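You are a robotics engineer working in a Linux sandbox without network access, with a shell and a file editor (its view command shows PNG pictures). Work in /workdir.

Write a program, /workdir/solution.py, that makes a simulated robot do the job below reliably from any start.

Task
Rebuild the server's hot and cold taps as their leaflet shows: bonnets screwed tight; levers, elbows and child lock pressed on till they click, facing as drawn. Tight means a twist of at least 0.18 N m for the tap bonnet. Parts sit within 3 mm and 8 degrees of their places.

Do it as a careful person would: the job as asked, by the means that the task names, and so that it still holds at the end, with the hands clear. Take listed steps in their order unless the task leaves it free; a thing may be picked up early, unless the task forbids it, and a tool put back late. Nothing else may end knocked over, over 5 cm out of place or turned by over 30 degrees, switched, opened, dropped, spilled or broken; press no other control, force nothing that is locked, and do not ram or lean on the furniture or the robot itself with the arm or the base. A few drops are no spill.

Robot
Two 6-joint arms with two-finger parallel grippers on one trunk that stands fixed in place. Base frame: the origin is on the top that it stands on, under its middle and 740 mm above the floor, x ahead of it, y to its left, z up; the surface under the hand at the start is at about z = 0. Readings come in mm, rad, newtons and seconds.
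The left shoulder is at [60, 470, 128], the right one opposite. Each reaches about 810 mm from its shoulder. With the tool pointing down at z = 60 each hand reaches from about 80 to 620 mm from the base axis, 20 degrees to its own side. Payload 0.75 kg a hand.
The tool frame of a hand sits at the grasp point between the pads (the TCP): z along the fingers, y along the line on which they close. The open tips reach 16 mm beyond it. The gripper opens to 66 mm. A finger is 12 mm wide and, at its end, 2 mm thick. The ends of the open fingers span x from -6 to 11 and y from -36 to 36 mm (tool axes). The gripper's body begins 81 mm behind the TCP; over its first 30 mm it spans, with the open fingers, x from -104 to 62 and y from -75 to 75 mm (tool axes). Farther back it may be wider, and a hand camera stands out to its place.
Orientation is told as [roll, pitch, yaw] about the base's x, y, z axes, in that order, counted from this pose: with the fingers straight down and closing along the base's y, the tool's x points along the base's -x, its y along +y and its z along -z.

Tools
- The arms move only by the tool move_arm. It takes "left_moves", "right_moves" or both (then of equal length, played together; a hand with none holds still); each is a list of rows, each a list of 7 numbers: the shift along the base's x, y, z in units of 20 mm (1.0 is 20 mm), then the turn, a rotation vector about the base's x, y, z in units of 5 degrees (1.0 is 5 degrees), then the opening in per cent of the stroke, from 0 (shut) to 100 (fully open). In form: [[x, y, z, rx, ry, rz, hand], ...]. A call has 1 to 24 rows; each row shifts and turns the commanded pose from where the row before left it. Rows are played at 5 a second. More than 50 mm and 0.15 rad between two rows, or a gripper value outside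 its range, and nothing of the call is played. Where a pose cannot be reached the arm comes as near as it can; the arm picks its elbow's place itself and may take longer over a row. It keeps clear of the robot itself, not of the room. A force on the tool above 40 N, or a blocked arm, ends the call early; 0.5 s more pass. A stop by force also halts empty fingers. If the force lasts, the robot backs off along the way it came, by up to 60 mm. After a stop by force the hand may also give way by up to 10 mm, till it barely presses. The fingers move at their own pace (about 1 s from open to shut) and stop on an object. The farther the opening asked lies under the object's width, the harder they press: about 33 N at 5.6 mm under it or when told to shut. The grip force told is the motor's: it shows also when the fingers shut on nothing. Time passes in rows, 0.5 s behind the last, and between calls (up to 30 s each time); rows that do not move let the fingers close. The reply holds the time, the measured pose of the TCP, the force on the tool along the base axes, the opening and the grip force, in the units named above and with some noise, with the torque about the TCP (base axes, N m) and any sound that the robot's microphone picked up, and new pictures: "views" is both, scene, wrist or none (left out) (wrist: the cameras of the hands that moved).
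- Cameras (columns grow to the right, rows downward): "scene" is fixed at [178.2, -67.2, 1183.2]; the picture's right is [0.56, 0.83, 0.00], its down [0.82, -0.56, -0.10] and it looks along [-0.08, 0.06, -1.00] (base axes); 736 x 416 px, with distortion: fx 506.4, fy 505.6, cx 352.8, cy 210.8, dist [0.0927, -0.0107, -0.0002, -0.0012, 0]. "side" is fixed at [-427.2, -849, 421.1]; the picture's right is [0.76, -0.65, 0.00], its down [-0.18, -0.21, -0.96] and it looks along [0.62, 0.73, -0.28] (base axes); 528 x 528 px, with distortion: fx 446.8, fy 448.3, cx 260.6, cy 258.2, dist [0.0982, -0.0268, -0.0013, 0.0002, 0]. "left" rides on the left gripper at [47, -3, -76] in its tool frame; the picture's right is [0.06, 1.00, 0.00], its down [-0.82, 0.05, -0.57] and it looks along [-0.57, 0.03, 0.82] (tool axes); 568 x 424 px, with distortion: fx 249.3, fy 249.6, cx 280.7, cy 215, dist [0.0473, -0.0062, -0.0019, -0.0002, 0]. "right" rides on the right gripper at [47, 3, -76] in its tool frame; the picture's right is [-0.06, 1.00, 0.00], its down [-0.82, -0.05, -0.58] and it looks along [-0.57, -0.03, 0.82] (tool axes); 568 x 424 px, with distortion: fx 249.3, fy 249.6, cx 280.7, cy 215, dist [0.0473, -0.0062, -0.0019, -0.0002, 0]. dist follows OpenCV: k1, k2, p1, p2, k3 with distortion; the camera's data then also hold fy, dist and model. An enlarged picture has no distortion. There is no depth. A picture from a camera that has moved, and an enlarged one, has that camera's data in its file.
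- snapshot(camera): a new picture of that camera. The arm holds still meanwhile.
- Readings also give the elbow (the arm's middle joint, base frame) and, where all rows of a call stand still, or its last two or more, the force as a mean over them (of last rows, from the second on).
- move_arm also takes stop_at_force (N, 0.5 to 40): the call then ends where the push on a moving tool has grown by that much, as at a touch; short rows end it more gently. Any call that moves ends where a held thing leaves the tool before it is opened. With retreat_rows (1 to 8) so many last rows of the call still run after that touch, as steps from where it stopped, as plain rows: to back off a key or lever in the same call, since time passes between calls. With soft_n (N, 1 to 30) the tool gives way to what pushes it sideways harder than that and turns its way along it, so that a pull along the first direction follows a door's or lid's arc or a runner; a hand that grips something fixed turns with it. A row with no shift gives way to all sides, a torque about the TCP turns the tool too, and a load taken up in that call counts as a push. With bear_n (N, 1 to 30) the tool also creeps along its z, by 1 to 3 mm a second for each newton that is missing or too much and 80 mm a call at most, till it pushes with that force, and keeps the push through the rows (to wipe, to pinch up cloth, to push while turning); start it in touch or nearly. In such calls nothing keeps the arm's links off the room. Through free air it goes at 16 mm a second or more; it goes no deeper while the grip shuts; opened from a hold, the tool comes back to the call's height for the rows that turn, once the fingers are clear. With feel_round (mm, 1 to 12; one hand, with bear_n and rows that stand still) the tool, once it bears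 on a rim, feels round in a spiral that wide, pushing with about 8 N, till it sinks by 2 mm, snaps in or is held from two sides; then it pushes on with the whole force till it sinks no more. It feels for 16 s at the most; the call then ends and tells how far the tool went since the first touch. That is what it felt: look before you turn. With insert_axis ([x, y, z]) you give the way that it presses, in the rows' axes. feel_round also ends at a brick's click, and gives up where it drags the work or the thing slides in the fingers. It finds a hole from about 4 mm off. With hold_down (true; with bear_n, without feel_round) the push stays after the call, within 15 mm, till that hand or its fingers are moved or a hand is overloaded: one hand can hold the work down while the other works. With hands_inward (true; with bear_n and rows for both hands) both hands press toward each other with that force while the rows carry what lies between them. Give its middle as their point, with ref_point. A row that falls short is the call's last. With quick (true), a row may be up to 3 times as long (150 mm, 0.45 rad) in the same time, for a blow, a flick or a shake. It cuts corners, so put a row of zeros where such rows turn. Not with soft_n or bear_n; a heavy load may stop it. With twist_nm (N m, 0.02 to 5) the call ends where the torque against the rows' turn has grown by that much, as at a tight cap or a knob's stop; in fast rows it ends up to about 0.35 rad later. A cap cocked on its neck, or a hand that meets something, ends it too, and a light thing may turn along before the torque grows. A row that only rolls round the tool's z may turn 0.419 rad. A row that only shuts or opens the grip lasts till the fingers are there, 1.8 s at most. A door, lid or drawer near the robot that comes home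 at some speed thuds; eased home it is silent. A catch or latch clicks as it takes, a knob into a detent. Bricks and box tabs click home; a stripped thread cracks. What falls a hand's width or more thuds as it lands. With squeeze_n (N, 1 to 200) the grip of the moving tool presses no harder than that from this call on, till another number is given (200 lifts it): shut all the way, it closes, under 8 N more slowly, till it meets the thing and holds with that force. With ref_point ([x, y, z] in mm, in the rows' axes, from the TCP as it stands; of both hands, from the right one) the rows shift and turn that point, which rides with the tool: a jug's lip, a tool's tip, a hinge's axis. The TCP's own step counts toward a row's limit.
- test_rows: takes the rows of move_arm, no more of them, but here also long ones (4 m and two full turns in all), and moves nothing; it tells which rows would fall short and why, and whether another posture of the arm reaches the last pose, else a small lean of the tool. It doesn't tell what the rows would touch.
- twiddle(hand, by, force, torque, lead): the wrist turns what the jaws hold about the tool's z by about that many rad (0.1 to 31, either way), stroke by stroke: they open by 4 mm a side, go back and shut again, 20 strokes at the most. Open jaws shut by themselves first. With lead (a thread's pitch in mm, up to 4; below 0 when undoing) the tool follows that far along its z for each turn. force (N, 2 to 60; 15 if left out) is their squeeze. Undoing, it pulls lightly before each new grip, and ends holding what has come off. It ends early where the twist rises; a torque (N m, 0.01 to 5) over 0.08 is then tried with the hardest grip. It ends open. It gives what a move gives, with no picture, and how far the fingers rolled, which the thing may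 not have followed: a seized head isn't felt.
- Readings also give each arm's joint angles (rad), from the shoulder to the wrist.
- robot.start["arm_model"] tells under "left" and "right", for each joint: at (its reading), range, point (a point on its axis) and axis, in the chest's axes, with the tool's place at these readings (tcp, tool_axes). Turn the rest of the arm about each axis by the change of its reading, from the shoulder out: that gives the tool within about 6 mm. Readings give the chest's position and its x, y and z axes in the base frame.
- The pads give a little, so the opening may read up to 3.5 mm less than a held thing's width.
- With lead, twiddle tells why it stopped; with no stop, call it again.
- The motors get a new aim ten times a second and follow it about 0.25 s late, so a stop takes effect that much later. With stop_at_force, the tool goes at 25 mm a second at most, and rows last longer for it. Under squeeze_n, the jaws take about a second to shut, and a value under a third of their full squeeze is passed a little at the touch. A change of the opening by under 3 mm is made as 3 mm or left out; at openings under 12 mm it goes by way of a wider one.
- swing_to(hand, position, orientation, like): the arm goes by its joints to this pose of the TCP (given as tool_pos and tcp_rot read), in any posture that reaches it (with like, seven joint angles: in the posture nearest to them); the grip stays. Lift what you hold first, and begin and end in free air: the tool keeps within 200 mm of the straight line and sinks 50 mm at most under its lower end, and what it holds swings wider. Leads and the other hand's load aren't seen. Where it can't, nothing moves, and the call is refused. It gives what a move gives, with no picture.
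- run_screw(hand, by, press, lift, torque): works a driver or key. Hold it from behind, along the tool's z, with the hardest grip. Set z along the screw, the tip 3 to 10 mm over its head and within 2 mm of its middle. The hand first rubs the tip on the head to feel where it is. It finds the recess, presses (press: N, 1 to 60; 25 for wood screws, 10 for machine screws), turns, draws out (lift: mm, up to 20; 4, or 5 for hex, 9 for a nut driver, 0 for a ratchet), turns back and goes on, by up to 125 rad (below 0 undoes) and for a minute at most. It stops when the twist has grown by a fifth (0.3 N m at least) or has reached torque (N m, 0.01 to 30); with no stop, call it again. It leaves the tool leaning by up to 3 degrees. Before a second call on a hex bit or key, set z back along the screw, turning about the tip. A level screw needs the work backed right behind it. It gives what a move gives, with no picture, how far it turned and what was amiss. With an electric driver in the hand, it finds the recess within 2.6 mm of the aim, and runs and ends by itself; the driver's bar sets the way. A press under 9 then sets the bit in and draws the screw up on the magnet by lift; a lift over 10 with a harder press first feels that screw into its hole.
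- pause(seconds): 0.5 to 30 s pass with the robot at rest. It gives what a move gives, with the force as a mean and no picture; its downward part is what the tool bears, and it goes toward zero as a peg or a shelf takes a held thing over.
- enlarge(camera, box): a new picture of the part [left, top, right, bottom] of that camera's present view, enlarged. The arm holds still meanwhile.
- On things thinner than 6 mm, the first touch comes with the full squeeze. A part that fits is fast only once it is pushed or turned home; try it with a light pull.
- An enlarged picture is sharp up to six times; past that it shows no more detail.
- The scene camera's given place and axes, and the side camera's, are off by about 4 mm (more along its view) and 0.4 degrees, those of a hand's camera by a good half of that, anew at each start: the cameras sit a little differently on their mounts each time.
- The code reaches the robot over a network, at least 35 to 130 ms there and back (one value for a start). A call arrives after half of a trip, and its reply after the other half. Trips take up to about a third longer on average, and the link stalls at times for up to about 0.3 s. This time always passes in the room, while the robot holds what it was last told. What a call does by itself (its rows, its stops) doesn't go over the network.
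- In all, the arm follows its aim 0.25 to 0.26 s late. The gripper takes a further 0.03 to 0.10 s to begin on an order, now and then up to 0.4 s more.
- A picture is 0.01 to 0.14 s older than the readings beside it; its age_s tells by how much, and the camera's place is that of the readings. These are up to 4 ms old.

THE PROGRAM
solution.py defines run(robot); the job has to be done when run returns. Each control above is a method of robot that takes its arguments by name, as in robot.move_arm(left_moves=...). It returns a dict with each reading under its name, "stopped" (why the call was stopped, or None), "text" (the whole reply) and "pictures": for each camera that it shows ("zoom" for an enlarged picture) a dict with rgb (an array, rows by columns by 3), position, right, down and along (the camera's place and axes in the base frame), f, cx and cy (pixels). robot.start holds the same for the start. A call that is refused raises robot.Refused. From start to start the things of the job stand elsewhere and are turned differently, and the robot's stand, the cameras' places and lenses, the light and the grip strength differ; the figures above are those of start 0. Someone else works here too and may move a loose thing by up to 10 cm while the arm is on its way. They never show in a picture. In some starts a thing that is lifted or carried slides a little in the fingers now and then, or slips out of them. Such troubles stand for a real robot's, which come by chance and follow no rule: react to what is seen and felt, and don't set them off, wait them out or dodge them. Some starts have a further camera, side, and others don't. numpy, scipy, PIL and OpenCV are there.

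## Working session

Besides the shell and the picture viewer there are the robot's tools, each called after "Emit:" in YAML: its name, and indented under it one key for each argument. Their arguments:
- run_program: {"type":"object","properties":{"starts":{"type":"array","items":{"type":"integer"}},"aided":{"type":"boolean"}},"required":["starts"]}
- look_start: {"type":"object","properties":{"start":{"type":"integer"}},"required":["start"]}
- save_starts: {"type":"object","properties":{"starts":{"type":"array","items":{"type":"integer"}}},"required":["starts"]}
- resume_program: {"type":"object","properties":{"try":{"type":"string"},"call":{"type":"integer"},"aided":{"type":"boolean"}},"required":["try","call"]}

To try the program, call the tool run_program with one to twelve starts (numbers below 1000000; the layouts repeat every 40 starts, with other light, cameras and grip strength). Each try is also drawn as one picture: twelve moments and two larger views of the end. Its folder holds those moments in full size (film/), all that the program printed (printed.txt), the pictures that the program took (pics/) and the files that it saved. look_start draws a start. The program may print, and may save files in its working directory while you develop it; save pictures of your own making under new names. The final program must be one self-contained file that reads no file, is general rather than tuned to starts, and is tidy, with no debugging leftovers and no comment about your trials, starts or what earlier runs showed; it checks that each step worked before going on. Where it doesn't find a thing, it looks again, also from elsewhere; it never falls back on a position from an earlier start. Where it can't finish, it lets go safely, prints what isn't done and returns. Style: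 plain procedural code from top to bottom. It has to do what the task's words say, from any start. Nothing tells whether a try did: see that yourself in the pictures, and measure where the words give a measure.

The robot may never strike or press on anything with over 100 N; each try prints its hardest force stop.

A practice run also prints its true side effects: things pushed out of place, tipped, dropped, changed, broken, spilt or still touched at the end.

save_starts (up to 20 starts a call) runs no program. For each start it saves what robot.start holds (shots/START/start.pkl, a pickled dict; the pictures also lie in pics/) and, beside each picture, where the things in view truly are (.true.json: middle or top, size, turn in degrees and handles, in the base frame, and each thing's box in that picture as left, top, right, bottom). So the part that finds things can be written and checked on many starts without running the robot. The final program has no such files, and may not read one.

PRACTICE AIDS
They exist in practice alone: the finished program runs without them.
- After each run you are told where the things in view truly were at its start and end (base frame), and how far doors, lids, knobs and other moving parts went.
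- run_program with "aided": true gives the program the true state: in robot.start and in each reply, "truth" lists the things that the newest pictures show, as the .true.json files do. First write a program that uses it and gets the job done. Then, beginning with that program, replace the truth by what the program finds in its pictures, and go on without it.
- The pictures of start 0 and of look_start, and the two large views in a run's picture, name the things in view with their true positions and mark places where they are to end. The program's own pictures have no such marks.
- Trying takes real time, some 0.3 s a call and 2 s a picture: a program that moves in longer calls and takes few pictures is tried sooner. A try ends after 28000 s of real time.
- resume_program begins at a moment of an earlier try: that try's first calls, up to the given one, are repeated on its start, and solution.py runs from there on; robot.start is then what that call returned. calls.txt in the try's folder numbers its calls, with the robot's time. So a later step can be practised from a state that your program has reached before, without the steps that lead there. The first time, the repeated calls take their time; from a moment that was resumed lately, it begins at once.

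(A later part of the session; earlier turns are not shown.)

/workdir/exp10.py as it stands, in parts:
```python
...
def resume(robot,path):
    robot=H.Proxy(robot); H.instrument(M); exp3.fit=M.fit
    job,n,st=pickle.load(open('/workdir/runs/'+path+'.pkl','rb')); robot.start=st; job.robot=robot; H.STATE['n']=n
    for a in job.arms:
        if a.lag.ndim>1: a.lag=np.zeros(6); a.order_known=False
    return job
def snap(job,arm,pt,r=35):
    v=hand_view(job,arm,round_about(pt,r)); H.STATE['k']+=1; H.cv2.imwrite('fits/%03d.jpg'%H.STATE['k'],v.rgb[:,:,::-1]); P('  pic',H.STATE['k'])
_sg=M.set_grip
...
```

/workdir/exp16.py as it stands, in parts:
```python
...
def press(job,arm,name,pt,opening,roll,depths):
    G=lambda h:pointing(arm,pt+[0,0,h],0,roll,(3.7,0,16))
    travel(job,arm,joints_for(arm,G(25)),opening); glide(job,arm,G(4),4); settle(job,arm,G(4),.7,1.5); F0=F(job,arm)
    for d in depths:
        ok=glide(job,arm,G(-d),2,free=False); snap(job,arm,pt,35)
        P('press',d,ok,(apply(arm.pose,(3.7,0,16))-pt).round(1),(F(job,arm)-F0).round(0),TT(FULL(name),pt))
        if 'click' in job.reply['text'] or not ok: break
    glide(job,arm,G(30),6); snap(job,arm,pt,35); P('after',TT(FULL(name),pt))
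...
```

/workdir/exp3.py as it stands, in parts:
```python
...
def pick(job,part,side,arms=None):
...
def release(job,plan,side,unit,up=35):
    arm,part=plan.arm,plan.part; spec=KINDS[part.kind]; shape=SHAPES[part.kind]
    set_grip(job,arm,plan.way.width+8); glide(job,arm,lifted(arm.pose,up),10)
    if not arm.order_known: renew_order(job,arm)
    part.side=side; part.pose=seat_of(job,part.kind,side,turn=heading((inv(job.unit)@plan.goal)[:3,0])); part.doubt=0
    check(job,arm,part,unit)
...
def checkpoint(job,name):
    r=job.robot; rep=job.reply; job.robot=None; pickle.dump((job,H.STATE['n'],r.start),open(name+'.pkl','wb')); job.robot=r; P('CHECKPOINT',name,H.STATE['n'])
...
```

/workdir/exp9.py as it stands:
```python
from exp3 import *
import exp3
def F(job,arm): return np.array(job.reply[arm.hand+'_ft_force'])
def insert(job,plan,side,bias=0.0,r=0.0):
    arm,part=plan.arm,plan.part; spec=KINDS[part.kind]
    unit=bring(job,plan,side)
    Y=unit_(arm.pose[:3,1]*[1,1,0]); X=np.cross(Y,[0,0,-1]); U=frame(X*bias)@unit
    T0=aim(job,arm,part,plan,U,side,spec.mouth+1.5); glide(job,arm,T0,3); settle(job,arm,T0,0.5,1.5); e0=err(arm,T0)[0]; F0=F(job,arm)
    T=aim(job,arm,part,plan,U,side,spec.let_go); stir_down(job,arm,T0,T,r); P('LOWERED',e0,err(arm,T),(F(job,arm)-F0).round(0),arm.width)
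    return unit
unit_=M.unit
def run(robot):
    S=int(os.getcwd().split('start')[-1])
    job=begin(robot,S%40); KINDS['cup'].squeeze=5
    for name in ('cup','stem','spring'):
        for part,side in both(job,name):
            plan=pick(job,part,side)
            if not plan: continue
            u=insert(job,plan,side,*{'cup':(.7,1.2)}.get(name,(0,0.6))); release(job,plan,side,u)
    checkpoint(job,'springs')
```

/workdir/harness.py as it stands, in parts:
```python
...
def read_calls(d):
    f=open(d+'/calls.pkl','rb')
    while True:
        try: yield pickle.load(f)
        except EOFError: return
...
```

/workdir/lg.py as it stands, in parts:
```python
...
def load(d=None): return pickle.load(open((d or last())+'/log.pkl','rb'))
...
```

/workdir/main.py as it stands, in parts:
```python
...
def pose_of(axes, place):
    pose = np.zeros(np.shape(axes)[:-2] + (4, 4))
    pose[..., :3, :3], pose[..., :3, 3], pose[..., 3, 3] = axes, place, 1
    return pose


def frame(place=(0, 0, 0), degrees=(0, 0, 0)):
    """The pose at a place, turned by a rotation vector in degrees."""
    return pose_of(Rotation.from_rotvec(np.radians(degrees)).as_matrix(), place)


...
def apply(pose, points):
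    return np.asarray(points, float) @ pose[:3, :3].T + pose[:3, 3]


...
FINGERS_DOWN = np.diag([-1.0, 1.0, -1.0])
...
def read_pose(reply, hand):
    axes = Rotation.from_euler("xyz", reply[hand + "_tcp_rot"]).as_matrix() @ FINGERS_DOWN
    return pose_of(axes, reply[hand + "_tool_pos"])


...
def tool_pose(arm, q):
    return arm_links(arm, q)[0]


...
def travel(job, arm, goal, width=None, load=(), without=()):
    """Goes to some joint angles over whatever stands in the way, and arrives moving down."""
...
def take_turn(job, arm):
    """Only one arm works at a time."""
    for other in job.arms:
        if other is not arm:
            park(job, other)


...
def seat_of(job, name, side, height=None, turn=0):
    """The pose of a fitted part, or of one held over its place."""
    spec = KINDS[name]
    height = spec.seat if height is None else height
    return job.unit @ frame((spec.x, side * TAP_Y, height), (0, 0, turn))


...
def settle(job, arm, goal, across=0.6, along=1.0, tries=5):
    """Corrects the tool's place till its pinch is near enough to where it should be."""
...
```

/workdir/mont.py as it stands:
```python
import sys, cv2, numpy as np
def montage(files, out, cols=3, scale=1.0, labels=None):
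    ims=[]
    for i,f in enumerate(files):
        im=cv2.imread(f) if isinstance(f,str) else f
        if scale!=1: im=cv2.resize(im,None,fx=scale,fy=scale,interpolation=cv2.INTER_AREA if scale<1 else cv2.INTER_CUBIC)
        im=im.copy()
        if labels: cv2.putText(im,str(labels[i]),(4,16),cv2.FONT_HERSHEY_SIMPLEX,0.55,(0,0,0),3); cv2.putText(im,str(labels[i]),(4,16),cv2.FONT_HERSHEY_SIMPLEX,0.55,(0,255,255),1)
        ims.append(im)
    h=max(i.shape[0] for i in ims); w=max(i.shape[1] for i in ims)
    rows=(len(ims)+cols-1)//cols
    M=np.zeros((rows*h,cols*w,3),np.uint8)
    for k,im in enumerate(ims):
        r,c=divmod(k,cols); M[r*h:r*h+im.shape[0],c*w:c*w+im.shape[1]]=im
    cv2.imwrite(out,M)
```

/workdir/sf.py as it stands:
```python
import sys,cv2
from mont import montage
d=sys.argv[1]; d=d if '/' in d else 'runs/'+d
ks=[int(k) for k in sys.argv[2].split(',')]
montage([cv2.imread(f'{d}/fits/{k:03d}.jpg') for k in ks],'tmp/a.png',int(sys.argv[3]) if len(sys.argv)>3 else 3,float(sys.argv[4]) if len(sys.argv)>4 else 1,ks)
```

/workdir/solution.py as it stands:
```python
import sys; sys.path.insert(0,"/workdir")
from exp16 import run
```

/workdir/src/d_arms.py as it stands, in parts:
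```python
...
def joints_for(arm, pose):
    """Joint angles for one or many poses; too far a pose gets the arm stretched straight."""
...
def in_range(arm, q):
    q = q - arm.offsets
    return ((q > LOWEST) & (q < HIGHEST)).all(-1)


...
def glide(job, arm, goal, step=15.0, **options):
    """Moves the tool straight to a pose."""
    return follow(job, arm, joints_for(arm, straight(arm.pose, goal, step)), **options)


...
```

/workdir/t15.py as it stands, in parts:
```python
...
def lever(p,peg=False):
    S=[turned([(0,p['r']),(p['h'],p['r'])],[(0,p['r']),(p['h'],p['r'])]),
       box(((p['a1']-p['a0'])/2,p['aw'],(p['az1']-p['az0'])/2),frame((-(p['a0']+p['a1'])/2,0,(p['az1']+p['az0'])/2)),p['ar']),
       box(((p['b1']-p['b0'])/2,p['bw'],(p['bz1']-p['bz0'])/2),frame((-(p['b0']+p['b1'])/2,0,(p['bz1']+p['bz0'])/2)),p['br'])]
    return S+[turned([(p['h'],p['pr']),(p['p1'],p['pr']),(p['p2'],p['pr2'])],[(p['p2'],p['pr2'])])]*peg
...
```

```bash
cd /workdir && cat runs/029_start0/out.txt | cut -c1-230
```

```text
 452.8 #297   fit1 elbow q0.77 n 281 d [ 0.2  0.2 -0.5] [ 0.1  0.3 -0.5] at [342.1 381.2   9.3]
 452.8 #297 [[ -0.38   0.03   0.92 342.06]
 [ -0.92   0.09  -0.38 381.15]
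 [ -0.09  -1.    -0.01   9.3 ]
 [  0.     0.     0.     1.  ]]
 452.8 #297 == elbow 1 left cost 13.5 0.9 lean -82.5 [-0.4   0.2   2.07  0.1   1.02 -0.08] [-0.58  0.57  1.86 -1.33  1.6   2.45]
 455.2 #299   fit2 elbow q0.74 n 469 d [-0.1 -0.1  0.2] [-0.2  0.3  0. ] at [341.9 381.1   9.5]
 456.6 #300 over [-1.5  0.2  0.3] 0.7
 456.6 #301   fit3 elbow q0.72 n 469 d [ 0.   0.2 -0.2] [ 0.  -0.1  0.1] at [341.9 381.3   9.3]
 458.1 #302 down [-1.5 -0.   4.1] 0.4
 459.7 #304 settled [-0.6  0.2 -0.4] 0.3
 461.3 #305 grip 31.7 9.9 [-0.6 -0.5 -0.3] 0.4
 462.7 #306 lifted 28.0 13.9
 462.7 #307   fit4 elbow q0.33 n 373 d [ 0.4  0.1 -0.1] [-0.6 -0.8 -0.1] at [341.5 380.6  38.4]
 462.7 #307 truth [([350.0, 362.0, 37.0], -112.0, 90, [26.0, 49.0])] est [352.  365.8  37.4]
 462.7 #307 turn 135.0
 469.6 #309 at 90 [ 7.3 -2.8 -1.9] 3.2 30.7
 469.6 #310   fit5 elbow q0.43 n 361 d [0.2 0.1 0. ] [-0.1  0.3  0.1] at [267.3  88.5  87.9]
 469.6 #310   fit6 unit q0.59 n 671 d [ 0.8  1.1 -0.7] [ 0.6 -0.5  0.5] at [199.4  43.6  -1.7]
 471.0 #311 at 80 [ 5.3 -3.  -0.5] 2.4 37.3
 471.0 #312   fit7 elbow q0.74 n 393 d [-0.1  0.3  0.5] [ 0.1  0.1 -0.4] at [265.7  88.5  78.9]
 471.0 #312   fit8 unit q0.35 n 501 d [0.8 1.4 0.8] [ 0.1 -0.1  0.4] at [198.8  43.3   0.6]
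 481.4 #319 LOWERED [ 0.5 -0.2 -0.3] (array([-0.4,  0.5, -1.4]), 0.3) [ 6. -6.  0.] 37.3
 484.2 #322   fit9 elbow q0.77 n 371 d [-0.1 -0.7 -1.5] [-0.3  0.   1.2] at [260.2  91.3  63.2]
 484.2 #322 RESULT elbow [([247.0, 95.0, 79.0], 46.0, 0, [65.0, 93.0])] tap [259.3  90.6]
 484.2 #323   side pic 10
 484.2 #323 CHECKPOINT elbow 323
 495.7 #330   pic 11
 495.7 #330 press 1 True [-0.1  0.5 -0.4] [-3.  5.  2.] [([247.0, 95.0, 79.0], 46.0, 0, [65.0, 93.0])]
 496.9 #332   pic 12
 496.9 #332 press 3 True [ 0.1  1.4 -3.7] [-6. 13.  5.] [([247.0, 95.0, 79.0], 46.0, 0, [65.0, 93.0])]
 497.9 #334   pic 13
 497.9 #334 press 5 True [ 0.3  1.2 -3.8] [-6. 12.  9.] [([247.0, 95.0, 79.0], 46.0, 1, [65.0, 94.0])]
 499.3 #336   pic 14
 499.3 #336 press 8 True [ 0.3  1.2 -3.9] [-3.  8. 15.] [([247.0, 95.0, 79.0], 46.0, 1, [65.0, 94.0])]
 500.9 #338   pic 15
 500.9 #338 press 11 True [ 0.5  1.  -3.9] [-3. 10. 19.] [([247.0, 94.0, 79.0], 46.0, 1, [65.0, 94.0])]
 502.9 #340   pic 16
 502.9 #340 press 14 True [ 1.   0.5 -3.9] [-4. 12. 22.] [([247.0, 94.0, 80.0], 46.0, 4, [64.0, 95.0])]
 505.3 #342   pic 17
 505.3 #342 press 18 True [ 2.   0.2 -4.1] [-5. 13. 28.] [([248.0, 94.0, 80.0], 45.0, 6, [64.0, 96.0])]
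 508.1 #344   pic 18
 508.1 #344 press 22 True [ 1.9  0.5 -4.1] [-9. 19. 27.] [([248.0, 95.0, 80.0], 45.0, 5, [64.0, 95.0])]
 510.1 #346   pic 19
 510.1 #346 after [([247.0, 95.0, 79.0], 43.0, 0, [65.0, 93.0])]
 510.1 #346 CHECKPOINT elbowed 346
 515.6 #347 == red lever 1 right cost 1.5 0.6 lean -15.0 [ 1.95 -0.41  2.76 -0.26  0.59  0.8 ] [ 1.41  0.78  0.73 -0.24  1.52  1.14]
 522.6 #350   fit20 red lever q0.86 n 353 d [0.7 0.1 0.2] [-0.1 -0.1  0.5] at [  22.8 -281.2    0.2]
 523.9 #351 over [-0.2  0.6  1.6] 0.4
 523.9 #352   fit21 red lever q0.82 n 327 d [-0.  -0.3  0.2] [-0.1 -0.1 -0.1] at [  22.9 -281.1    0.4]
 525.8 #353 down [0.5 1.4 4. ] 0.5
 530.0 #358 settled [ 0.8 -0.5  0.4] 0.1
 530.9 #359 grip 21.1 9.8 [ 1.4 -0.8 -0. ] 0.4
 532.4 #360 lifted 21.0 12.1
 532.4 #361   fit22 red lever q0.77 n 211 d [1.1 0.1 0.3] [-0.4  0.9 -1. ] at [  24.1 -281.    30.1]
 532.4 #361 truth [([7.0, -299.0, 43.0], -26.0, 0, [30.0, 57.0])] est [  15.3 -299.2   43.2]
 532.4 #361 turn -1.2638114123100356e-17
 536.9 #362 at 122.2 [-3.6  4.8  3.4] 0.9 21.0
 536.9 #363   fit23 red lever q0.83 n 261 d [-0.4 -0.1  0.4] [-0.1 -0.7  0. ] at [194.4  95.3 125.3]
 536.9 #363   fit24 unit q0.69 n 959 d [-0.9  0.2 -0.6] [ 0.1 -0.   0.1] at [196.9  42.6  -0.7]
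 538.7 #364 at 112.2 [-2.   2.8 -5.5] 0.7 21.0
 538.7 #365   fit25 red lever q0.73 n 181 d [0.2 0.  0.2] [0.5 1.3 0. ] at [194.3  93.  105.9]
 538.7 #365   fit26 unit q0.69 n 281 d [-1.   0.3 -0.2] [ 0.  -0.1  0. ] at [196.6  42.6  -0.2]
 549.0 #372 LOWERED [ 0.2  0.3 -2.3] (array([-0.5,  0.4, -2.2]), 0.4) [-0. -0. -2.] 21.0
 552.0 #375   fit27 red lever q0.79 n 350 d [-0.6  0.6 -0.8] [-0.3 -5.8 -1. ] at [196.9  90.7  96.2]
 552.0 #375 RESULT red lever [([171.0, 89.0, 108.0], -91.0, 6, [91.0, 124.0])] tap [197.3  90.2]
 552.0 #376   side pic 28
 552.0 #376 CHECKPOINT lever 376
```

```bash
cd /workdir && python sf.py 029_start0 3,4,7,9,10,12,17,27,28 3 0.8
```

```text
(no output)
```

View /workdir/tmp/a.png

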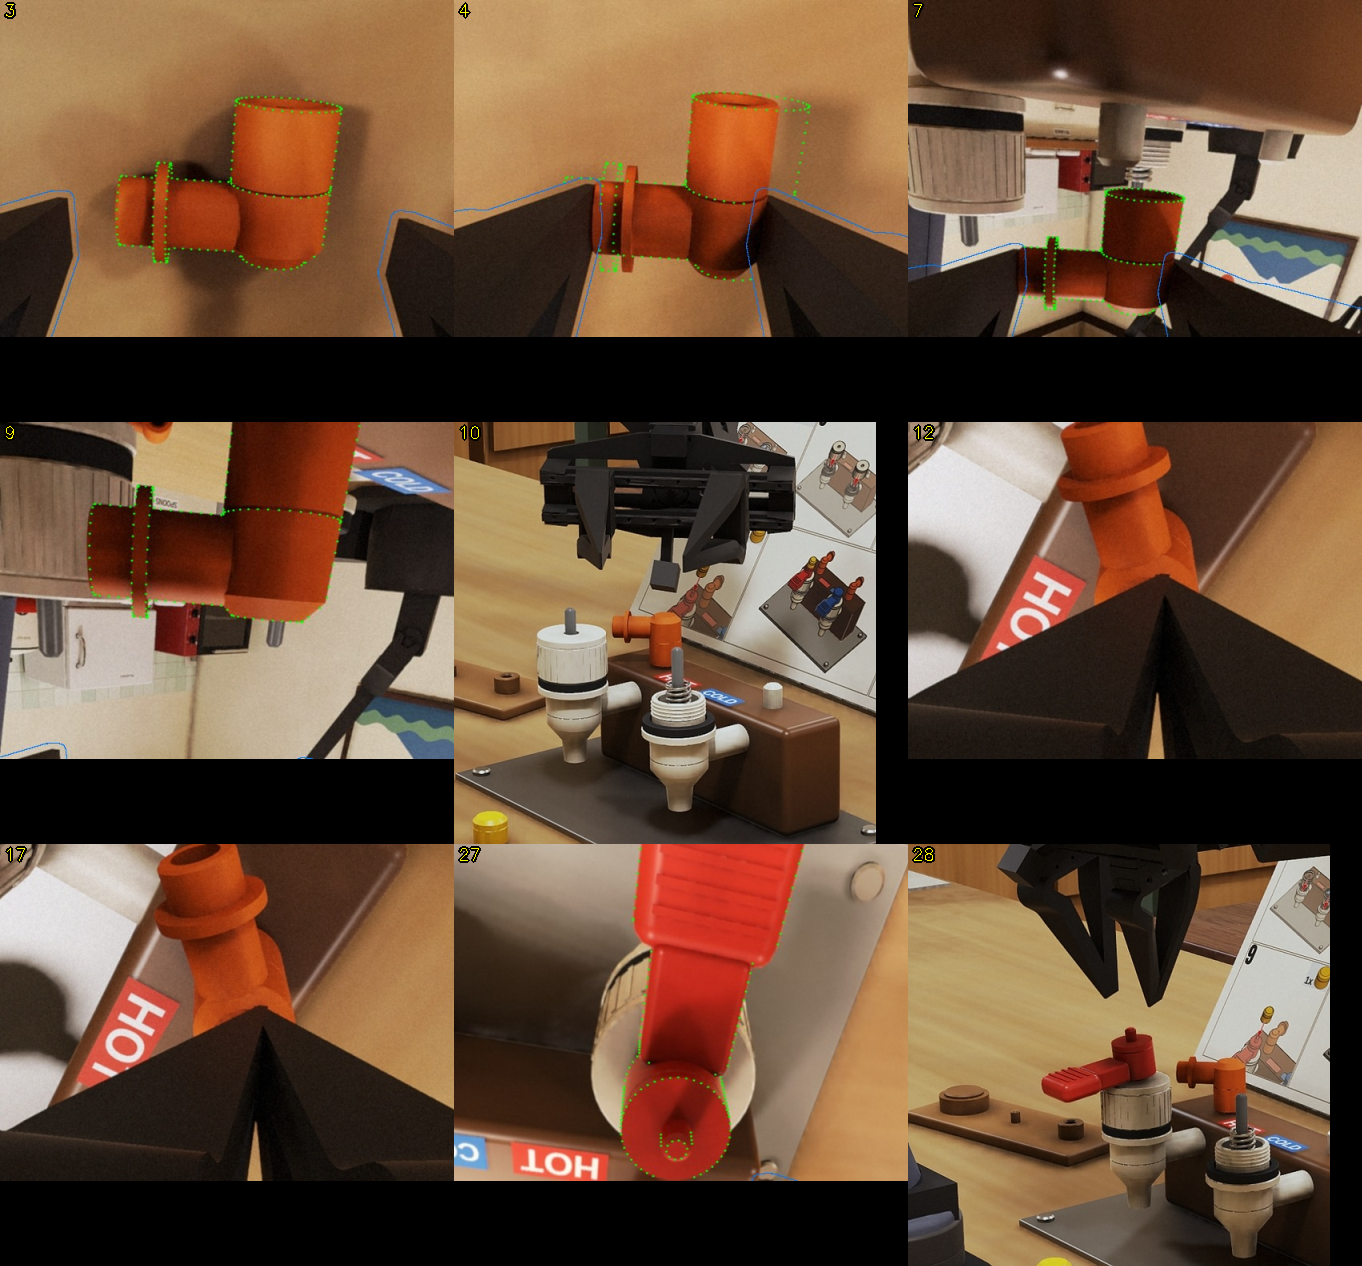

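```bash
cd /workdir && cat > exp17.py <<'E'
from exp16 import *
from exp10 import _sg
def run(robot):
    job=resume(robot,'029_start0/lever'); L,R=job.arms; take_turn(job,L); u=job.unit
    el=next(t for t in job.things if t.kind=='elbow' and t.side); el.pose=seat_of(job,'elbow',1,65,133)
    pt=apply(u,(62,48,80))
    # regrip from above and turn
    def G(yaw,h,flip=180): return u@frame((62,48,h),(0,0,yaw+flip))@pose_of(FINGERS_DOWN,0)@frame(-PINCH)
    P(joints_for(L,G(133,80)),joints_for(L,G(0,80)),joints_for(L,G(133,80,0)),joints_for(L,G(0,80,0)))
    fl=180 if in_range(L,joints_for(L,G(0,80))) and abs(joints_for(L,G(0,80))[5]-joints_for(L,G(133,80))[5])<3 else 0
    travel(job,L,joints_for(L,G(133,115,fl)),30); snap(job,L,pt); glide(job,L,G(133,78,fl),5); settle(job,L,G(133,78,fl),.7,1.5)
    _sg(job,L,0,squeeze_n=6); P('grip',L.width); snap(job,L,pt)
    glide(job,L,G(0,78,fl),5,free=False); snap(job,L,pt); P('turned',TT('inlet elbow',pt),L.width)
    _sg(job,L,30); glide(job,L,G(0,115,fl),8); snap(job,L,pt); P('turned',TT('inlet elbow',pt))
    checkpoint(job,'turned')
    press(job,L,'elbow',apply(u,(62,48,92)),0,0,(1,3,5,8,11,14,18,22,26))
    press(job,L,'red lever',apply(u,(0,48,116)),9,-20,(1,3,5,8,11,14,18,22,26))
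    checkpoint(job,'pressed')
    part=next(t for t in job.things if t.kind=='lock'); 
    for t in job.things:
        if t.kind=='red lever': t.pose=seat_of(job,'red lever',1,95)
    plan=pick(job,part,HOT,[L]); 
    u=insert(job,plan,HOT,0,.6); release(job,plan,HOT,u)
    checkpoint(job,'lock')
    press(job,L,'lock',apply(u,(0,48,130)),0,0,(1,3,5,8,11,14,18,22,26))
E
sed -i 's/exp16/exp17/' solution.py
```

```text
(no output)
```

Emit:
resume_program:
  try: "029_start0"
  call: 376
  aided: true

```text
start 0: the program ran to its end; ended at 694 s after 115 calls; force stops 0; side effects: none; picture: runs/030_start0/film.png
truly, at the start (base frame, mm): valve cup middle [96.0, 118.0, 10.0], turned -171.0 degrees; valve stem middle [361.0, 198.0, 26.0], turned 149.0 degrees; valve spring middle [339.0, 261.0, 8.0], turned 134.0 degrees; sealing ring middle [232.0, 350.0, 21.0], turned -78.0 degrees; valve cup middle [100.0, -5.0, 10.0], turned 144.0 degrees; valve stem middle [191.0, -127.0, 26.0], turned -122.0 degrees; valve spring middle [279.0, 195.0, 8.0], turned -139.0 degrees; sealing ring middle [286.0, -285.0, 21.0], turned -69.0 degrees; tap bonnet middle [28.0, 94.0, 12.0], turned 93.0 degrees; red tap lever middle [6.0, -300.0, 13.0], turned -27.0 degrees; inlet elbow middle [350.0, 362.0, 8.0], turned -113.0 degrees; tap bonnet middle [121.0, -113.0, 12.0], turned -75.0 degrees; blue tap lever middle [45.0, 306.0, 10.0], turned -4.0 degrees; inlet elbow middle [22.0, -90.0, 8.0], turned 131.0 degrees; child lock button middle [121.0, 62.0, 7.0], turned 55.0 degrees; tap parts block middle [242.0, 303.0, 10.0], turned -78.0 degrees
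truly, at the end (base frame, mm): sealing ring middle [192.0, 88.0, 69.0], turned -120.0 degrees; valve cup middle [192.0, -8.0, 60.0], turned 113.0 degrees; valve stem middle [192.0, -8.0, 82.0], turned -120.0 degrees; sealing ring middle [192.0, -8.0, 69.0], turned -30.0 degrees; tap bonnet middle [192.0, 88.0, 83.0], turned 76.0 degrees; red tap lever middle [171.0, 88.0, 108.0], turned -90.0 degrees; inlet elbow middle [264.0, 88.0, 78.0], turned -88.0 degrees; tap bonnet middle [121.0, -113.0, 12.0], turned -75.0 degrees; blue tap lever middle [45.0, 306.0, 10.0], turned -4.0 degrees; inlet elbow middle [22.0, -90.0, 8.0], turned 131.0 degrees; child lock button middle [192.0, 88.0, 121.0], turned -62.0 degrees; tap parts block middle [242.0, 303.0, 10.0], turned -78.0 degrees; tap leaflet middle [506.0, 142.0, 133.0], turned -92.0 degrees; tap parts block middle [269.0, -240.0, 10.0], turned -69.0 degrees
```

```bash
cd /workdir && cat runs/030_start0/out.txt | cut -c1-230
```

```text
 559.5 #378 [-1.08  0.32  1.6   0.    1.23 -0.27] [-1.09  0.3   1.62  0.    1.22  2.04] [-1.09  0.29  1.63  0.    1.22  2.87] [-1.08  0.31  1.61  0.    1.22 -1.08]
 566.0 #381   pic 1
 573.7 #388 grip 18.1
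 573.7 #389   pic 2
 578.6 #391   pic 3
 578.6 #391 turned [([264.0, 88.0, 80.0], -88.0, 1, [65.0, 94.0])] 17.4
 581.2 #394   pic 4
 581.2 #394 turned [([264.0, 88.0, 79.0], -88.0, 0, [65.0, 93.0])]
 581.2 #394 CHECKPOINT turned 394
 589.0 #398   pic 5
 589.0 #398 press 1 True [-0.2 -1.   2. ] [ 1. -2. -2.] [([264.0, 88.0, 79.0], -88.0, 0, [65.0, 93.0])]
 590.4 #400   pic 6
 590.4 #400 press 3 True [-0.2 -0.5  0.1] [-1.  2.  4.] [([264.0, 88.0, 79.0], -88.0, 0, [65.0, 93.0])]
 591.9 #402   pic 7
 591.9 #402 press 5 True [-0.  -0.7  0. ] [-1.  2. 11.] [([264.0, 88.0, 79.0], -88.0, 0, [65.0, 93.0])]
 593.7 #404   pic 8
 593.7 #404 press 8 True [ 0.1 -0.8  0. ] [-2.  1. 15.] [([264.0, 88.0, 79.0], -88.0, 1, [65.0, 93.0])]
 595.7 #406   pic 9
 595.7 #406 press 11 True [ 0.3 -1.1  0.1] [-1.  0. 18.] [([264.0, 88.0, 79.0], -88.0, 2, [64.0, 93.0])]
 598.1 #408   pic 10
 598.1 #408 press 14 True [ 0.2 -1.6 -0.2] [-1.  4. 18.] [([264.0, 88.0, 79.0], -88.0, 3, [64.0, 93.0])]
 600.7 #410   pic 11
 600.7 #410 press 18 True [ 0.6 -2.2 -0. ] [-2.  2. 26.] [([265.0, 88.0, 78.0], -88.0, 6, [63.0, 94.0])]
 603.9 #412   pic 12
 603.9 #412 press 22 True [ 0.5 -2.  -0. ] [-3.  5. 29.] [([264.0, 88.0, 78.0], -88.0, 3, [63.0, 93.0])]
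 607.5 #414   pic 13
 607.5 #414 press 26 True [ 0.1 -0.7 -1.2] [-7. 13. 31.] [([264.0, 88.0, 78.0], -88.0, 0, [64.0, 92.0])]
 609.7 #416   pic 14
 609.7 #416 after [([264.0, 88.0, 78.0], -88.0, 0, [64.0, 92.0])]
 614.8 #420   pic 15
 614.8 #420 press 1 True [-0.3  0.2 -0.1] [-2. -0. -1.] [([171.0, 89.0, 108.0], -91.0, 6, [92.0, 124.0])]
 616.0 #422   pic 16
 616.0 #422 press 3 True [-0.   0.7 -2.3] [-1. -1. -0.] [([171.0, 88.0, 109.0], -90.0, 0, [96.0, 122.0])]
 617.2 #424   pic 17
 617.2 #424 press 5 True [ 0.2  0.6 -2.4] [-2.  0.  4.] [([171.0, 88.0, 109.0], -90.0, 0, [96.0, 122.0])]
 618.6 #426   pic 18
 618.6 #426 press 8 True [ 0.4 -0.2 -2.6] [-0. -3. 12.] [([172.0, 87.0, 109.0], -90.0, 0, [96.0, 122.0])]
 620.4 #428   pic 19
 620.4 #428 press 11 True [ 0.6 -0.3 -2.7] [-1. -1. 15.] [([172.0, 87.0, 109.0], -90.0, 0, [96.0, 122.0])]
 622.4 #430   pic 20
 622.4 #430 press 14 True [ 0.6 -0.1 -2.7] [-0. -0. 17.] [([172.0, 87.0, 108.0], -90.0, 0, [95.0, 122.0])]
 624.8 #431   <move_arm> {} heard: snap
 624.8 #432   pic 21
 624.8 #432 press 18 True [ 0.4  0.3 -3.6] [-4.  5. 21.] [([171.0, 88.0, 108.0], -90.0, 0, [95.0, 121.0])]
 627.6 #434   pic 22
 627.6 #434 press 22 True [ 0.6  0.3 -3.6] [-4.  8. 24.] [([171.0, 88.0, 108.0], -90.0, 0, [95.0, 121.0])]
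 630.8 #436   pic 23
 630.8 #436 press 26 True [ 0.7  0.1 -3.5] [-2.  4. 34.] [([171.0, 88.0, 108.0], -90.0, 0, [95.0, 121.0])]
 632.8 #438   pic 24
 632.8 #438 after [([171.0, 88.0, 108.0], -90.0, 0, [95.0, 121.0])]
 632.8 #438 CHECKPOINT pressed 438
 632.8 #438 == lock 1 left cost 1.8 1.6 lean -7.5 [-1.47  0.4   1.73  0.12  1.08 -2.23] [-1.22  0.11  1.75 -0.01  1.16  0.09]
 640.1 #441   fit25 lock q0.85 n 253 d [-0.1 -0.2 -0.3] [-0.3  0.1 -0. ] at [125.3  63.1  -0.3]
 641.4 #442 over [-1.1  2.  -0.3] 1.3
 641.4 #443   fit26 lock q0.85 n 252 d [ 0.1 -0.1  0.2] [-0.   0.1 -0. ] at [125.4  63.   -0.1]
 642.8 #444 down [-0.5  2.5  1.7] 1.2
 647.1 #449 settled [-0.2  2.2 -0.3] 0.8
 648.4 #450 grip 17.3 9.9 [-0.5  3.4  0. ] 1.1
 649.9 #451 lifted 17.1 10.2
 649.9 #452   fit27 lock q0.78 n 161 d [-0.5  0.1  0.3] [ 0.1 -0.   0.1] at [123.5  66.8  30.8]
 649.9 #452 truth [([119.0, 66.0, 38.0], 54.0, 0, [31.0, 45.0])] est [123.5  66.8  37.6]
 655.1 #453 at 135 [ 0.5 -0.1  0.6] 1.7 17.1
 655.1 #454   fit28 lock q0.84 n 130 d [ 0.2 -0.1 -0.3] [-0.3  0.2  0. ] at [197.9  90.4 136. ]
 655.1 #454   fit29 unit q0.77 n 781 d [-0.  -0.2  0.4] [ 0.2  0.3 -0. ] at [197.1  42.2   0.2]
 656.5 #455 at 125 [ 1.7 -0.   1.2] 1.2 17.1
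 656.5 #456   fit30 lock q0.80 n 159 d [-0.1  0.1  0.3] [-0.1  0.1  0.1] at [199.5  89.7 126.3]
 656.5 #456   fit31 unit q0.72 n 450 d [-0.3 -0.2  0.4] [0.1 0.1 0.1] at [197.2  42.2   0.3]
 666.8 #463 LOWERED [-0.2  0.4  0.4] (array([-0.2,  0.1, -0.6]), 0.4) [ 3. -4.  3.] 17.1
 669.0 #466   fit32 lock q0.85 n 252 d [-0.4  0.4  1.1] [-0.1 -0.2 -0. ] at [196.7  90.4 115.5]
 669.0 #466 RESULT lock [([192.0, 88.0, 122.0], -62.0, 0, [115.0, 129.0])] tap [197.3  90.2]
 669.0 #467   side pic 33
 669.0 #467 CHECKPOINT lock 467
 675.8 #473   pic 34
 675.8 #473 press 1 True [-0.6  1.  -0.9] [ 0. -0.  6.] [([192.0, 88.0, 122.0], -62.0, 0, [115.0, 129.0])]
 677.0 #475   pic 35
 677.0 #475 press 3 True [-1.1  1.  -2.6] [-0. -2.  8.] [([192.0, 88.0, 122.0], -62.0, 0, [115.0, 129.0])]
 678.2 #477   pic 36
 678.2 #477 press 5 True [-0.7  0.5 -2.7] [ 0. -2. 15.] [([192.0, 88.0, 122.0], -62.0, 0, [115.0, 129.0])]
 679.5 #479   pic 37
 679.5 #479 press 8 True [-0.6  0.7 -2.7] [-0. -2. 20.] [([192.0, 88.0, 122.0], -62.0, 0, [115.0, 129.0])]
 681.4 #481   pic 38
 681.4 #481 press 11 True [-0.7  0.9 -2.7] [ 1. -2. 23.] [([192.0, 88.0, 122.0], -62.0, 1, [115.0, 129.0])]
 683.3 #483   pic 39
 683.3 #483 press 14 True [-0.7  1.  -2.7] [-1. -0. 23.] [([192.0, 88.0, 122.0], -62.0, 1, [115.0, 129.0])]
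 685.7 #485   pic 40
 685.7 #485 press 18 True [-0.7  0.8 -3.1] [-1.  1. 30.] [([192.0, 88.0, 121.0], -62.0, 0, [114.0, 128.0])]
 688.5 #487   pic 41
 688.5 #487 press 22 True [-0.9  1.  -3.8] [-2.  5. 34.] [([192.0, 88.0, 121.0], -62.0, 0, [114.0, 128.0])]
 691.7 #489   pic 42
 691.7 #489 press 26 True [-0.8  0.7 -3.8] [-3.  6. 36.] [([192.0, 88.0, 121.0], -62.0, 0, [114.0, 128.0])]
 693.7 #491   pic 43
 693.7 #491 after [([192.0, 88.0, 121.0], -62.0, 0, [114.0, 128.0])]
```

```bash
cd /workdir && python -c "
import harness as H
n=376
for name,kw,r in H.read_calls('runs/030_start0'):
    if name=='start': continue
    n+=1
    if isinstance(r,str): continue
    if 'heard' in r['text'] or n in(413,414,431,484,485): print(n,name,r.keys(),r['text'][:900] if n in (414,431) else [l for l in r['text'].split('\n') if 'heard' in l])
"; python sf.py 030_start0 2,4,5,11,13,14,16,21,24,32,40,43 4 0.7
```

```text
413 move_arm dict_keys(['stopped', 'text', 'time', 'left_tool_pos', 'left_tcp_rot', 'left_ft_force', 'left_torque', 'left_width', 'left_gripper_force', 'left_joint angles', 'left_elbow', 'right_tool_pos', 'right_tcp_rot', 'right_ft_force', 'right_torque', 'right_width', 'right_gripper_force', 'right_joint angles', 'right_elbow', "left joints allow a turn about the tool's z of", 'chest position', 'chest axes', 'truth', 'pictures']) []
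414 enlarge dict_keys(['stopped', 'text', '3.07 times; it has an f, cx and cy of its own', 'truth', 'pictures']) 3.07 times; it has an f, cx and cy of its own
431 move_arm dict_keys(['stopped', 'text', 'time', 'left_tool_pos', 'left_tcp_rot', 'left_ft_force', 'left_torque', 'left_width', 'left_gripper_force', 'left_joint angles', 'left_elbow', 'right_tool_pos', 'right_tcp_rot', 'right_ft_force', 'right_torque', 'right_width', 'right_gripper_force', 'right_joint angles', 'right_elbow', "left joints allow a turn about the tool's z of", 'chest position', 'chest axes', 'heard', 'truth', 'pictures']) time: 624.8
left_tool_pos: [190.8, 85.7, 130.3]
left_tcp_rot: [-0.017, -0.029, -1.559]
left_ft_force: [-2.0, 3.8, 26.3]
left_torque: [0.59, 0.11, -0.02]
left_width: 10.2
left_gripper_force: 0.8
left_joint angles: [1.23, 0.182, 0.0, 1.667, 0.026, 1.271, -0.337]
left_elbow: [98.0, 363.9, 412.0]
right_tool_pos: [266.6, -531.9, 282.0]
right_tcp_rot: [0.023, 0.047, -0.258]
right_ft_force: [1.6, -0.2, 0.5]
right_torque: [0.0, 0.0, -0.03]
right_width: 30.1
right_gripper_force: 0.2
right_joint angles: [-0.309, -0.424, 0.0, 1.81, 0.021, 1.806, -0.047]
right_elbow: [-6.0, -449.0, 426.1]
left joints allow a turn about the tool's z of: [2.618, -3.316]
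chest position: [0.1, 0.0, 128.0]
chest axes: [[1.0, 0.0, 0.0002], [0.0, 1.0, 0.0001], [-0.0002, -0.0001, 1.0]]
heard: snap
484 move_arm dict_keys(['stopped', 'text', 'time', 'left_tool_pos', 'left_tcp_rot', 'left_ft_force', 'left_torque', 'left_width', 'left_gripper_force', 'left_joint angles', 'left_elbow', 'right_tool_pos', 'right_tcp_rot', 'right_ft_force', 'right_torque', 'right_width', 'right_gripper_force', 'right_joint angles', 'right_elbow', "left joints allow a turn about the tool's z of", 'chest position', 'chest axes', 'truth', 'pictures']) []
485 enlarge dict_keys(['stopped', 'text', '2.88 times; it has an f, cx and cy of its own', 'truth', 'pictures']) []
```

View /workdir/tmp/a.png

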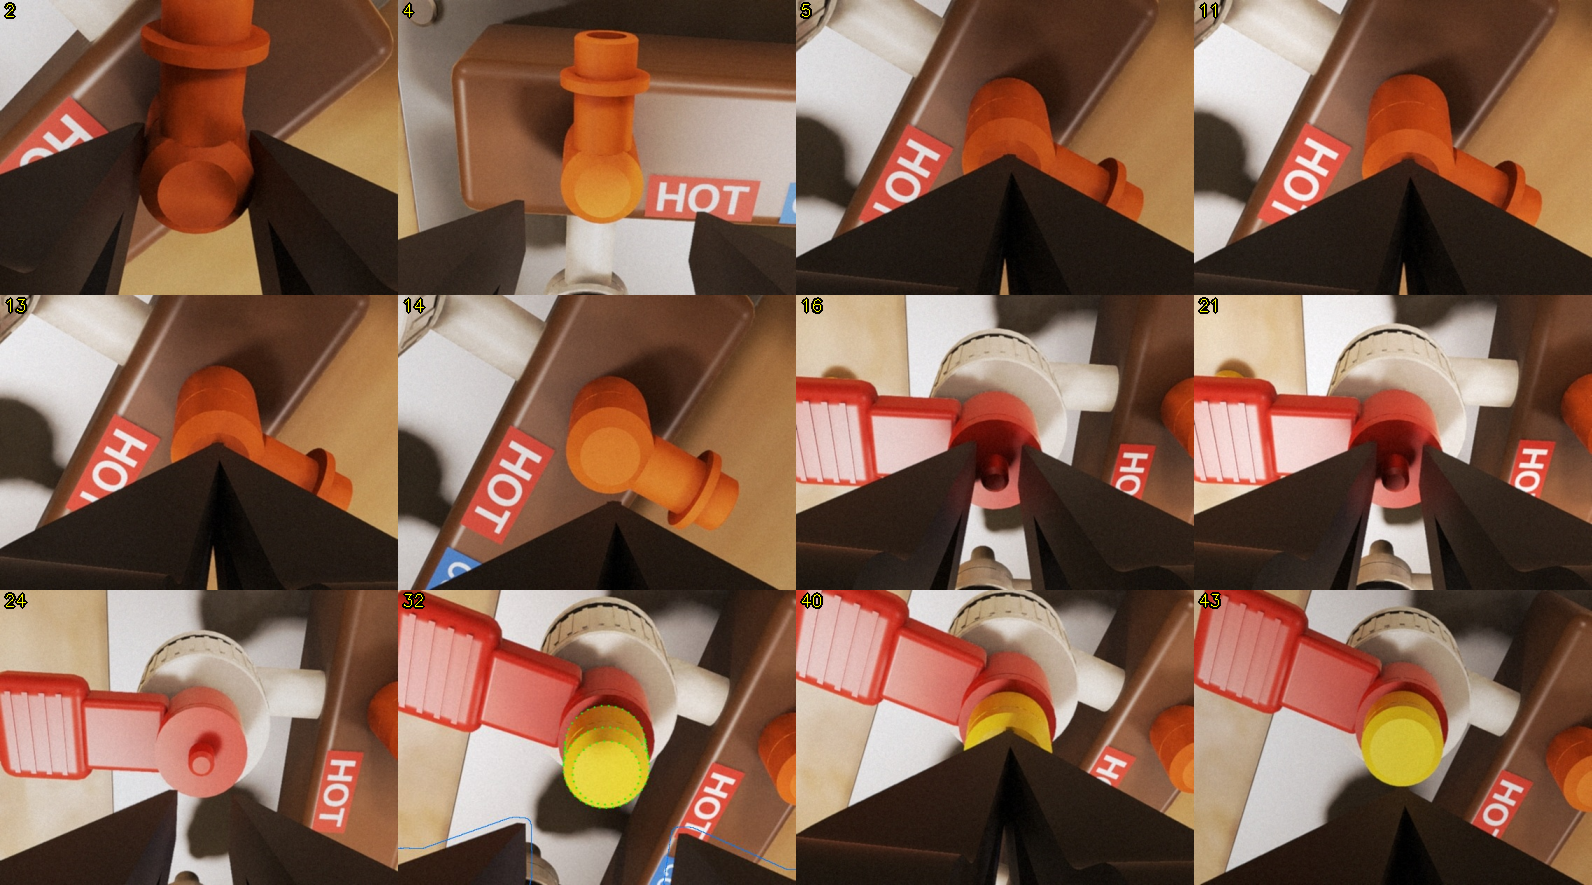

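```bash
cd /workdir && cat > t20.py <<'E'
import harness as H, main as M, numpy as np, pickle
from main import *
job,n,st=pickle.load(open('runs/029_start0/lever.pkl','rb')); arm=job.arms[0]; order=arm.order.copy(); print(arm.order_known)
def jac(arm,q):
    T=tool_pose(arm,q); J=np.zeros((6,6))
    for i in range(6):
        d=np.zeros(6); d[i]=1e-4; T2=tool_pose(arm,q+d)
        J[:3,i]=(T2[:3,3]-T[:3,3])/1e-4/1000; J[3:,i]=Rotation.from_matrix(T2[:3,:3]@T[:3,:3].T).as_rotvec()/1e-4
    return J
rows=[]
for name,kw,r in H.read_calls('runs/030_start0'):
    if name=='start': continue
    n+=1
    if name=='swing_to' and kw['hand']=='left': order=pose_of(Rotation.from_euler('xyz',kw['orientation']).as_matrix()@FINGERS_DOWN,kw['position'])
    if name=='move_arm' and 'left_moves' in kw:
        for x in kw['left_moves']:
            order=pose_of(Rotation.from_rotvec(np.radians(5*np.array(x[3:6]))).as_matrix()@order[:3,:3],order[:3,3]+20*np.array(x[:3]))
        q=joints_for(arm,read_pose(r,'left')); d=joints_for(arm,order)-q
        tau=-jac(arm,q).T@np.r_[r['left_ft_force'],r['left_torque']]
        if 397<=n<=413 or 419<=n<=435 or 472<=n<=488: print(n,(d*1000).round(1),tau.round(2),r['left_ft_force']); rows.append((n,d,tau))
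for lo,hi in((397,413),(419,435),(472,488)):
    D=np.array([r[1] for r in rows if lo<=r[0]<=hi]); T=np.array([r[2] for r in rows if lo<=r[0]<=hi])
    print([np.polyfit(D[:,i],T[:,i],1)[0].round(1) for i in range(6)])
E
python t20.py
```

```text
True
397 [ 14.1 -16.   30.7 -19.2 -37.5  37.7] [0.04 0.7  1.6  0.1  0.68 0.04] [1.8, -4.0, 1.9]
399 [ 13.5   1.9  30.3 -19.2 -38.6  36.9] [ 0.21  3.12  2.02  0.16 -0.2   0.01] [-0.4, -0.3, 7.7]
401 [ 13.5   3.8  34.1 -19.2 -43.3  36.9] [ 0.03  6.03  4.06  0.11 -0.22  0.02] [0.2, -0.6, 14.7]
403 [ 13.3   8.1  38.2 -19.2 -49.6  36.7] [ 0.57  7.65  4.98  0.36 -0.43  0.02] [-1.1, -0.8, 18.8]
405 [ 13.2  16.9  35.7 -19.3 -46.   36.2] [ 0.54  8.84  6.17  0.25 -0.17 -0.02] [-0.3, -2.0, 21.6]
407 [ 12.4  24.9  33.  -16.2 -42.2  37.2] [-0.12  8.93  5.44  0.01 -0.61  0.03] [-0.5, 1.5, 21.6]
409 [ 13.8  32.2  36.8 -18.  -46.3  38.4] [ 0.36 12.28  8.05  0.21 -0.49 -0.02] [-0.7, -0.3, 29.8]
411 [ 13.8  42.3  35.6 -19.7 -48.1  43.2] [ 0.23 13.54  8.    0.25 -1.08 -0.  ] [-2.0, 2.9, 32.8]
413 [ 13.3  48.6  36.  -19.6 -56.9  42.6] [ 0.36 13.97  5.66  0.29 -3.09  0.03] [-6.5, 11.0, 34.7]
419 [ 14.6  -0.3  27.1 -21.5 -32.8  37.4] [ 0.32  1.32  1.23  0.16  0.06 -0.02] [-0.3, -1.4, 3.7]
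421 [ 14.2   0.1  25.8 -22.8 -32.5  40.2] [ 0.22  1.62  1.76  0.14  0.27 -0.02] [0.3, -2.4, 4.5]
423 [ 13.8   1.3  30.7 -22.8 -38.6  39.8] [ 0.31  3.55  2.68  0.16 -0.08 -0.02] [-0.4, -1.0, 9.3]
425 [ 13.2   6.   33.8 -21.4 -39.5  38.7] [-0.    6.33  5.72  0.06  0.57 -0.03] [1.6, -4.4, 16.5]
427 [ 13.1  15.1  31.1 -22.2 -36.   38.5] [-0.19  7.7   6.03  0.02  0.07  0.04] [1.1, -2.0, 20.0]
429 [ 13.1  25.   27.5 -22.1 -32.9  38.2] [-0.3   8.41  6.5   0.01  0.04 -0.02] [1.4, -1.6, 21.8]
431 [ 12.3  30.3  31.  -20.7 -41.   36.9] [ 0.29 10.09  5.91  0.14 -1.33 -0.01] [-2.0, 3.8, 26.3]
433 [  9.7  40.7  30.5 -20.5 -41.5  36.3] [ 0.01 10.97  5.74  0.24 -1.91  0.  ] [-2.3, 6.8, 28.6]
435 [ 10.9  51.5  29.5 -23.3 -40.9  37.2] [-0.13 14.9   9.79  0.1  -1.14 -0.01] [-0.6, 3.0, 38.8]
472 [  9.3  -2.4  27.4 -20.2 -33.9  42.1] [-0.29  1.46  1.14 -0.07 -0.13  0.03] [0.8, -0.3, 4.2]
474 [ 11.7  -3.   29.1 -17.  -37.1  36.6] [0.35 2.14 2.09 0.18 0.22 0.05] [-0.2, -2.4, 5.9]
476 [ 11.7  -1.6  33.7 -15.  -40.1  34.8] [ 0.02  4.88  3.94  0.11  0.04 -0.01] [0.6, -1.8, 12.9]
478 [ 10.7   4.2  36.  -15.5 -44.2  33.5] [ 0.11  7.01  5.35  0.22 -0.14  0.02] [0.2, -1.5, 18.4]
480 [  9.8  14.2  32.4 -16.2 -40.5  36.9] [-0.04  8.2   6.53  0.1   0.1   0.01] [0.9, -2.3, 21.4]
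482 [ 11.9  21.8  32.1 -19.2 -40.8  36.5] [ 0.25  8.27  5.97  0.13 -0.33  0.  ] [-0.5, -0.4, 21.5]
484 [ 11.5  29.2  34.5 -18.2 -43.7  33.6] [ 0.29 11.02  7.59  0.17 -0.72  0.01] [-1.0, 0.8, 28.7]
486 [ 11.3  37.3  34.6 -15.7 -45.8  34.8] [ 0.18 12.46  7.55  0.21 -1.49 -0.04] [-1.9, 4.7, 32.2]
488 [ 12.3  45.8  36.5 -16.5 -48.2  39.1] [ 0.29 13.29  7.69  0.31 -1.8  -0.02] [-2.8, 6.3, 34.2]
[np.float64(66.5), np.float64(212.3), np.float64(645.5), np.float64(-60.0), np.float64(150.8), np.float64(-0.1)]
[np.float64(55.5), np.float64(228.0), np.float64(460.4), np.float64(27.3), np.float64(154.2), np.float64(-3.5)]
[np.float64(178.7), np.float64(219.3), np.float64(659.8), np.float64(34.4), np.float64(127.7), np.float64(1.7)]
```

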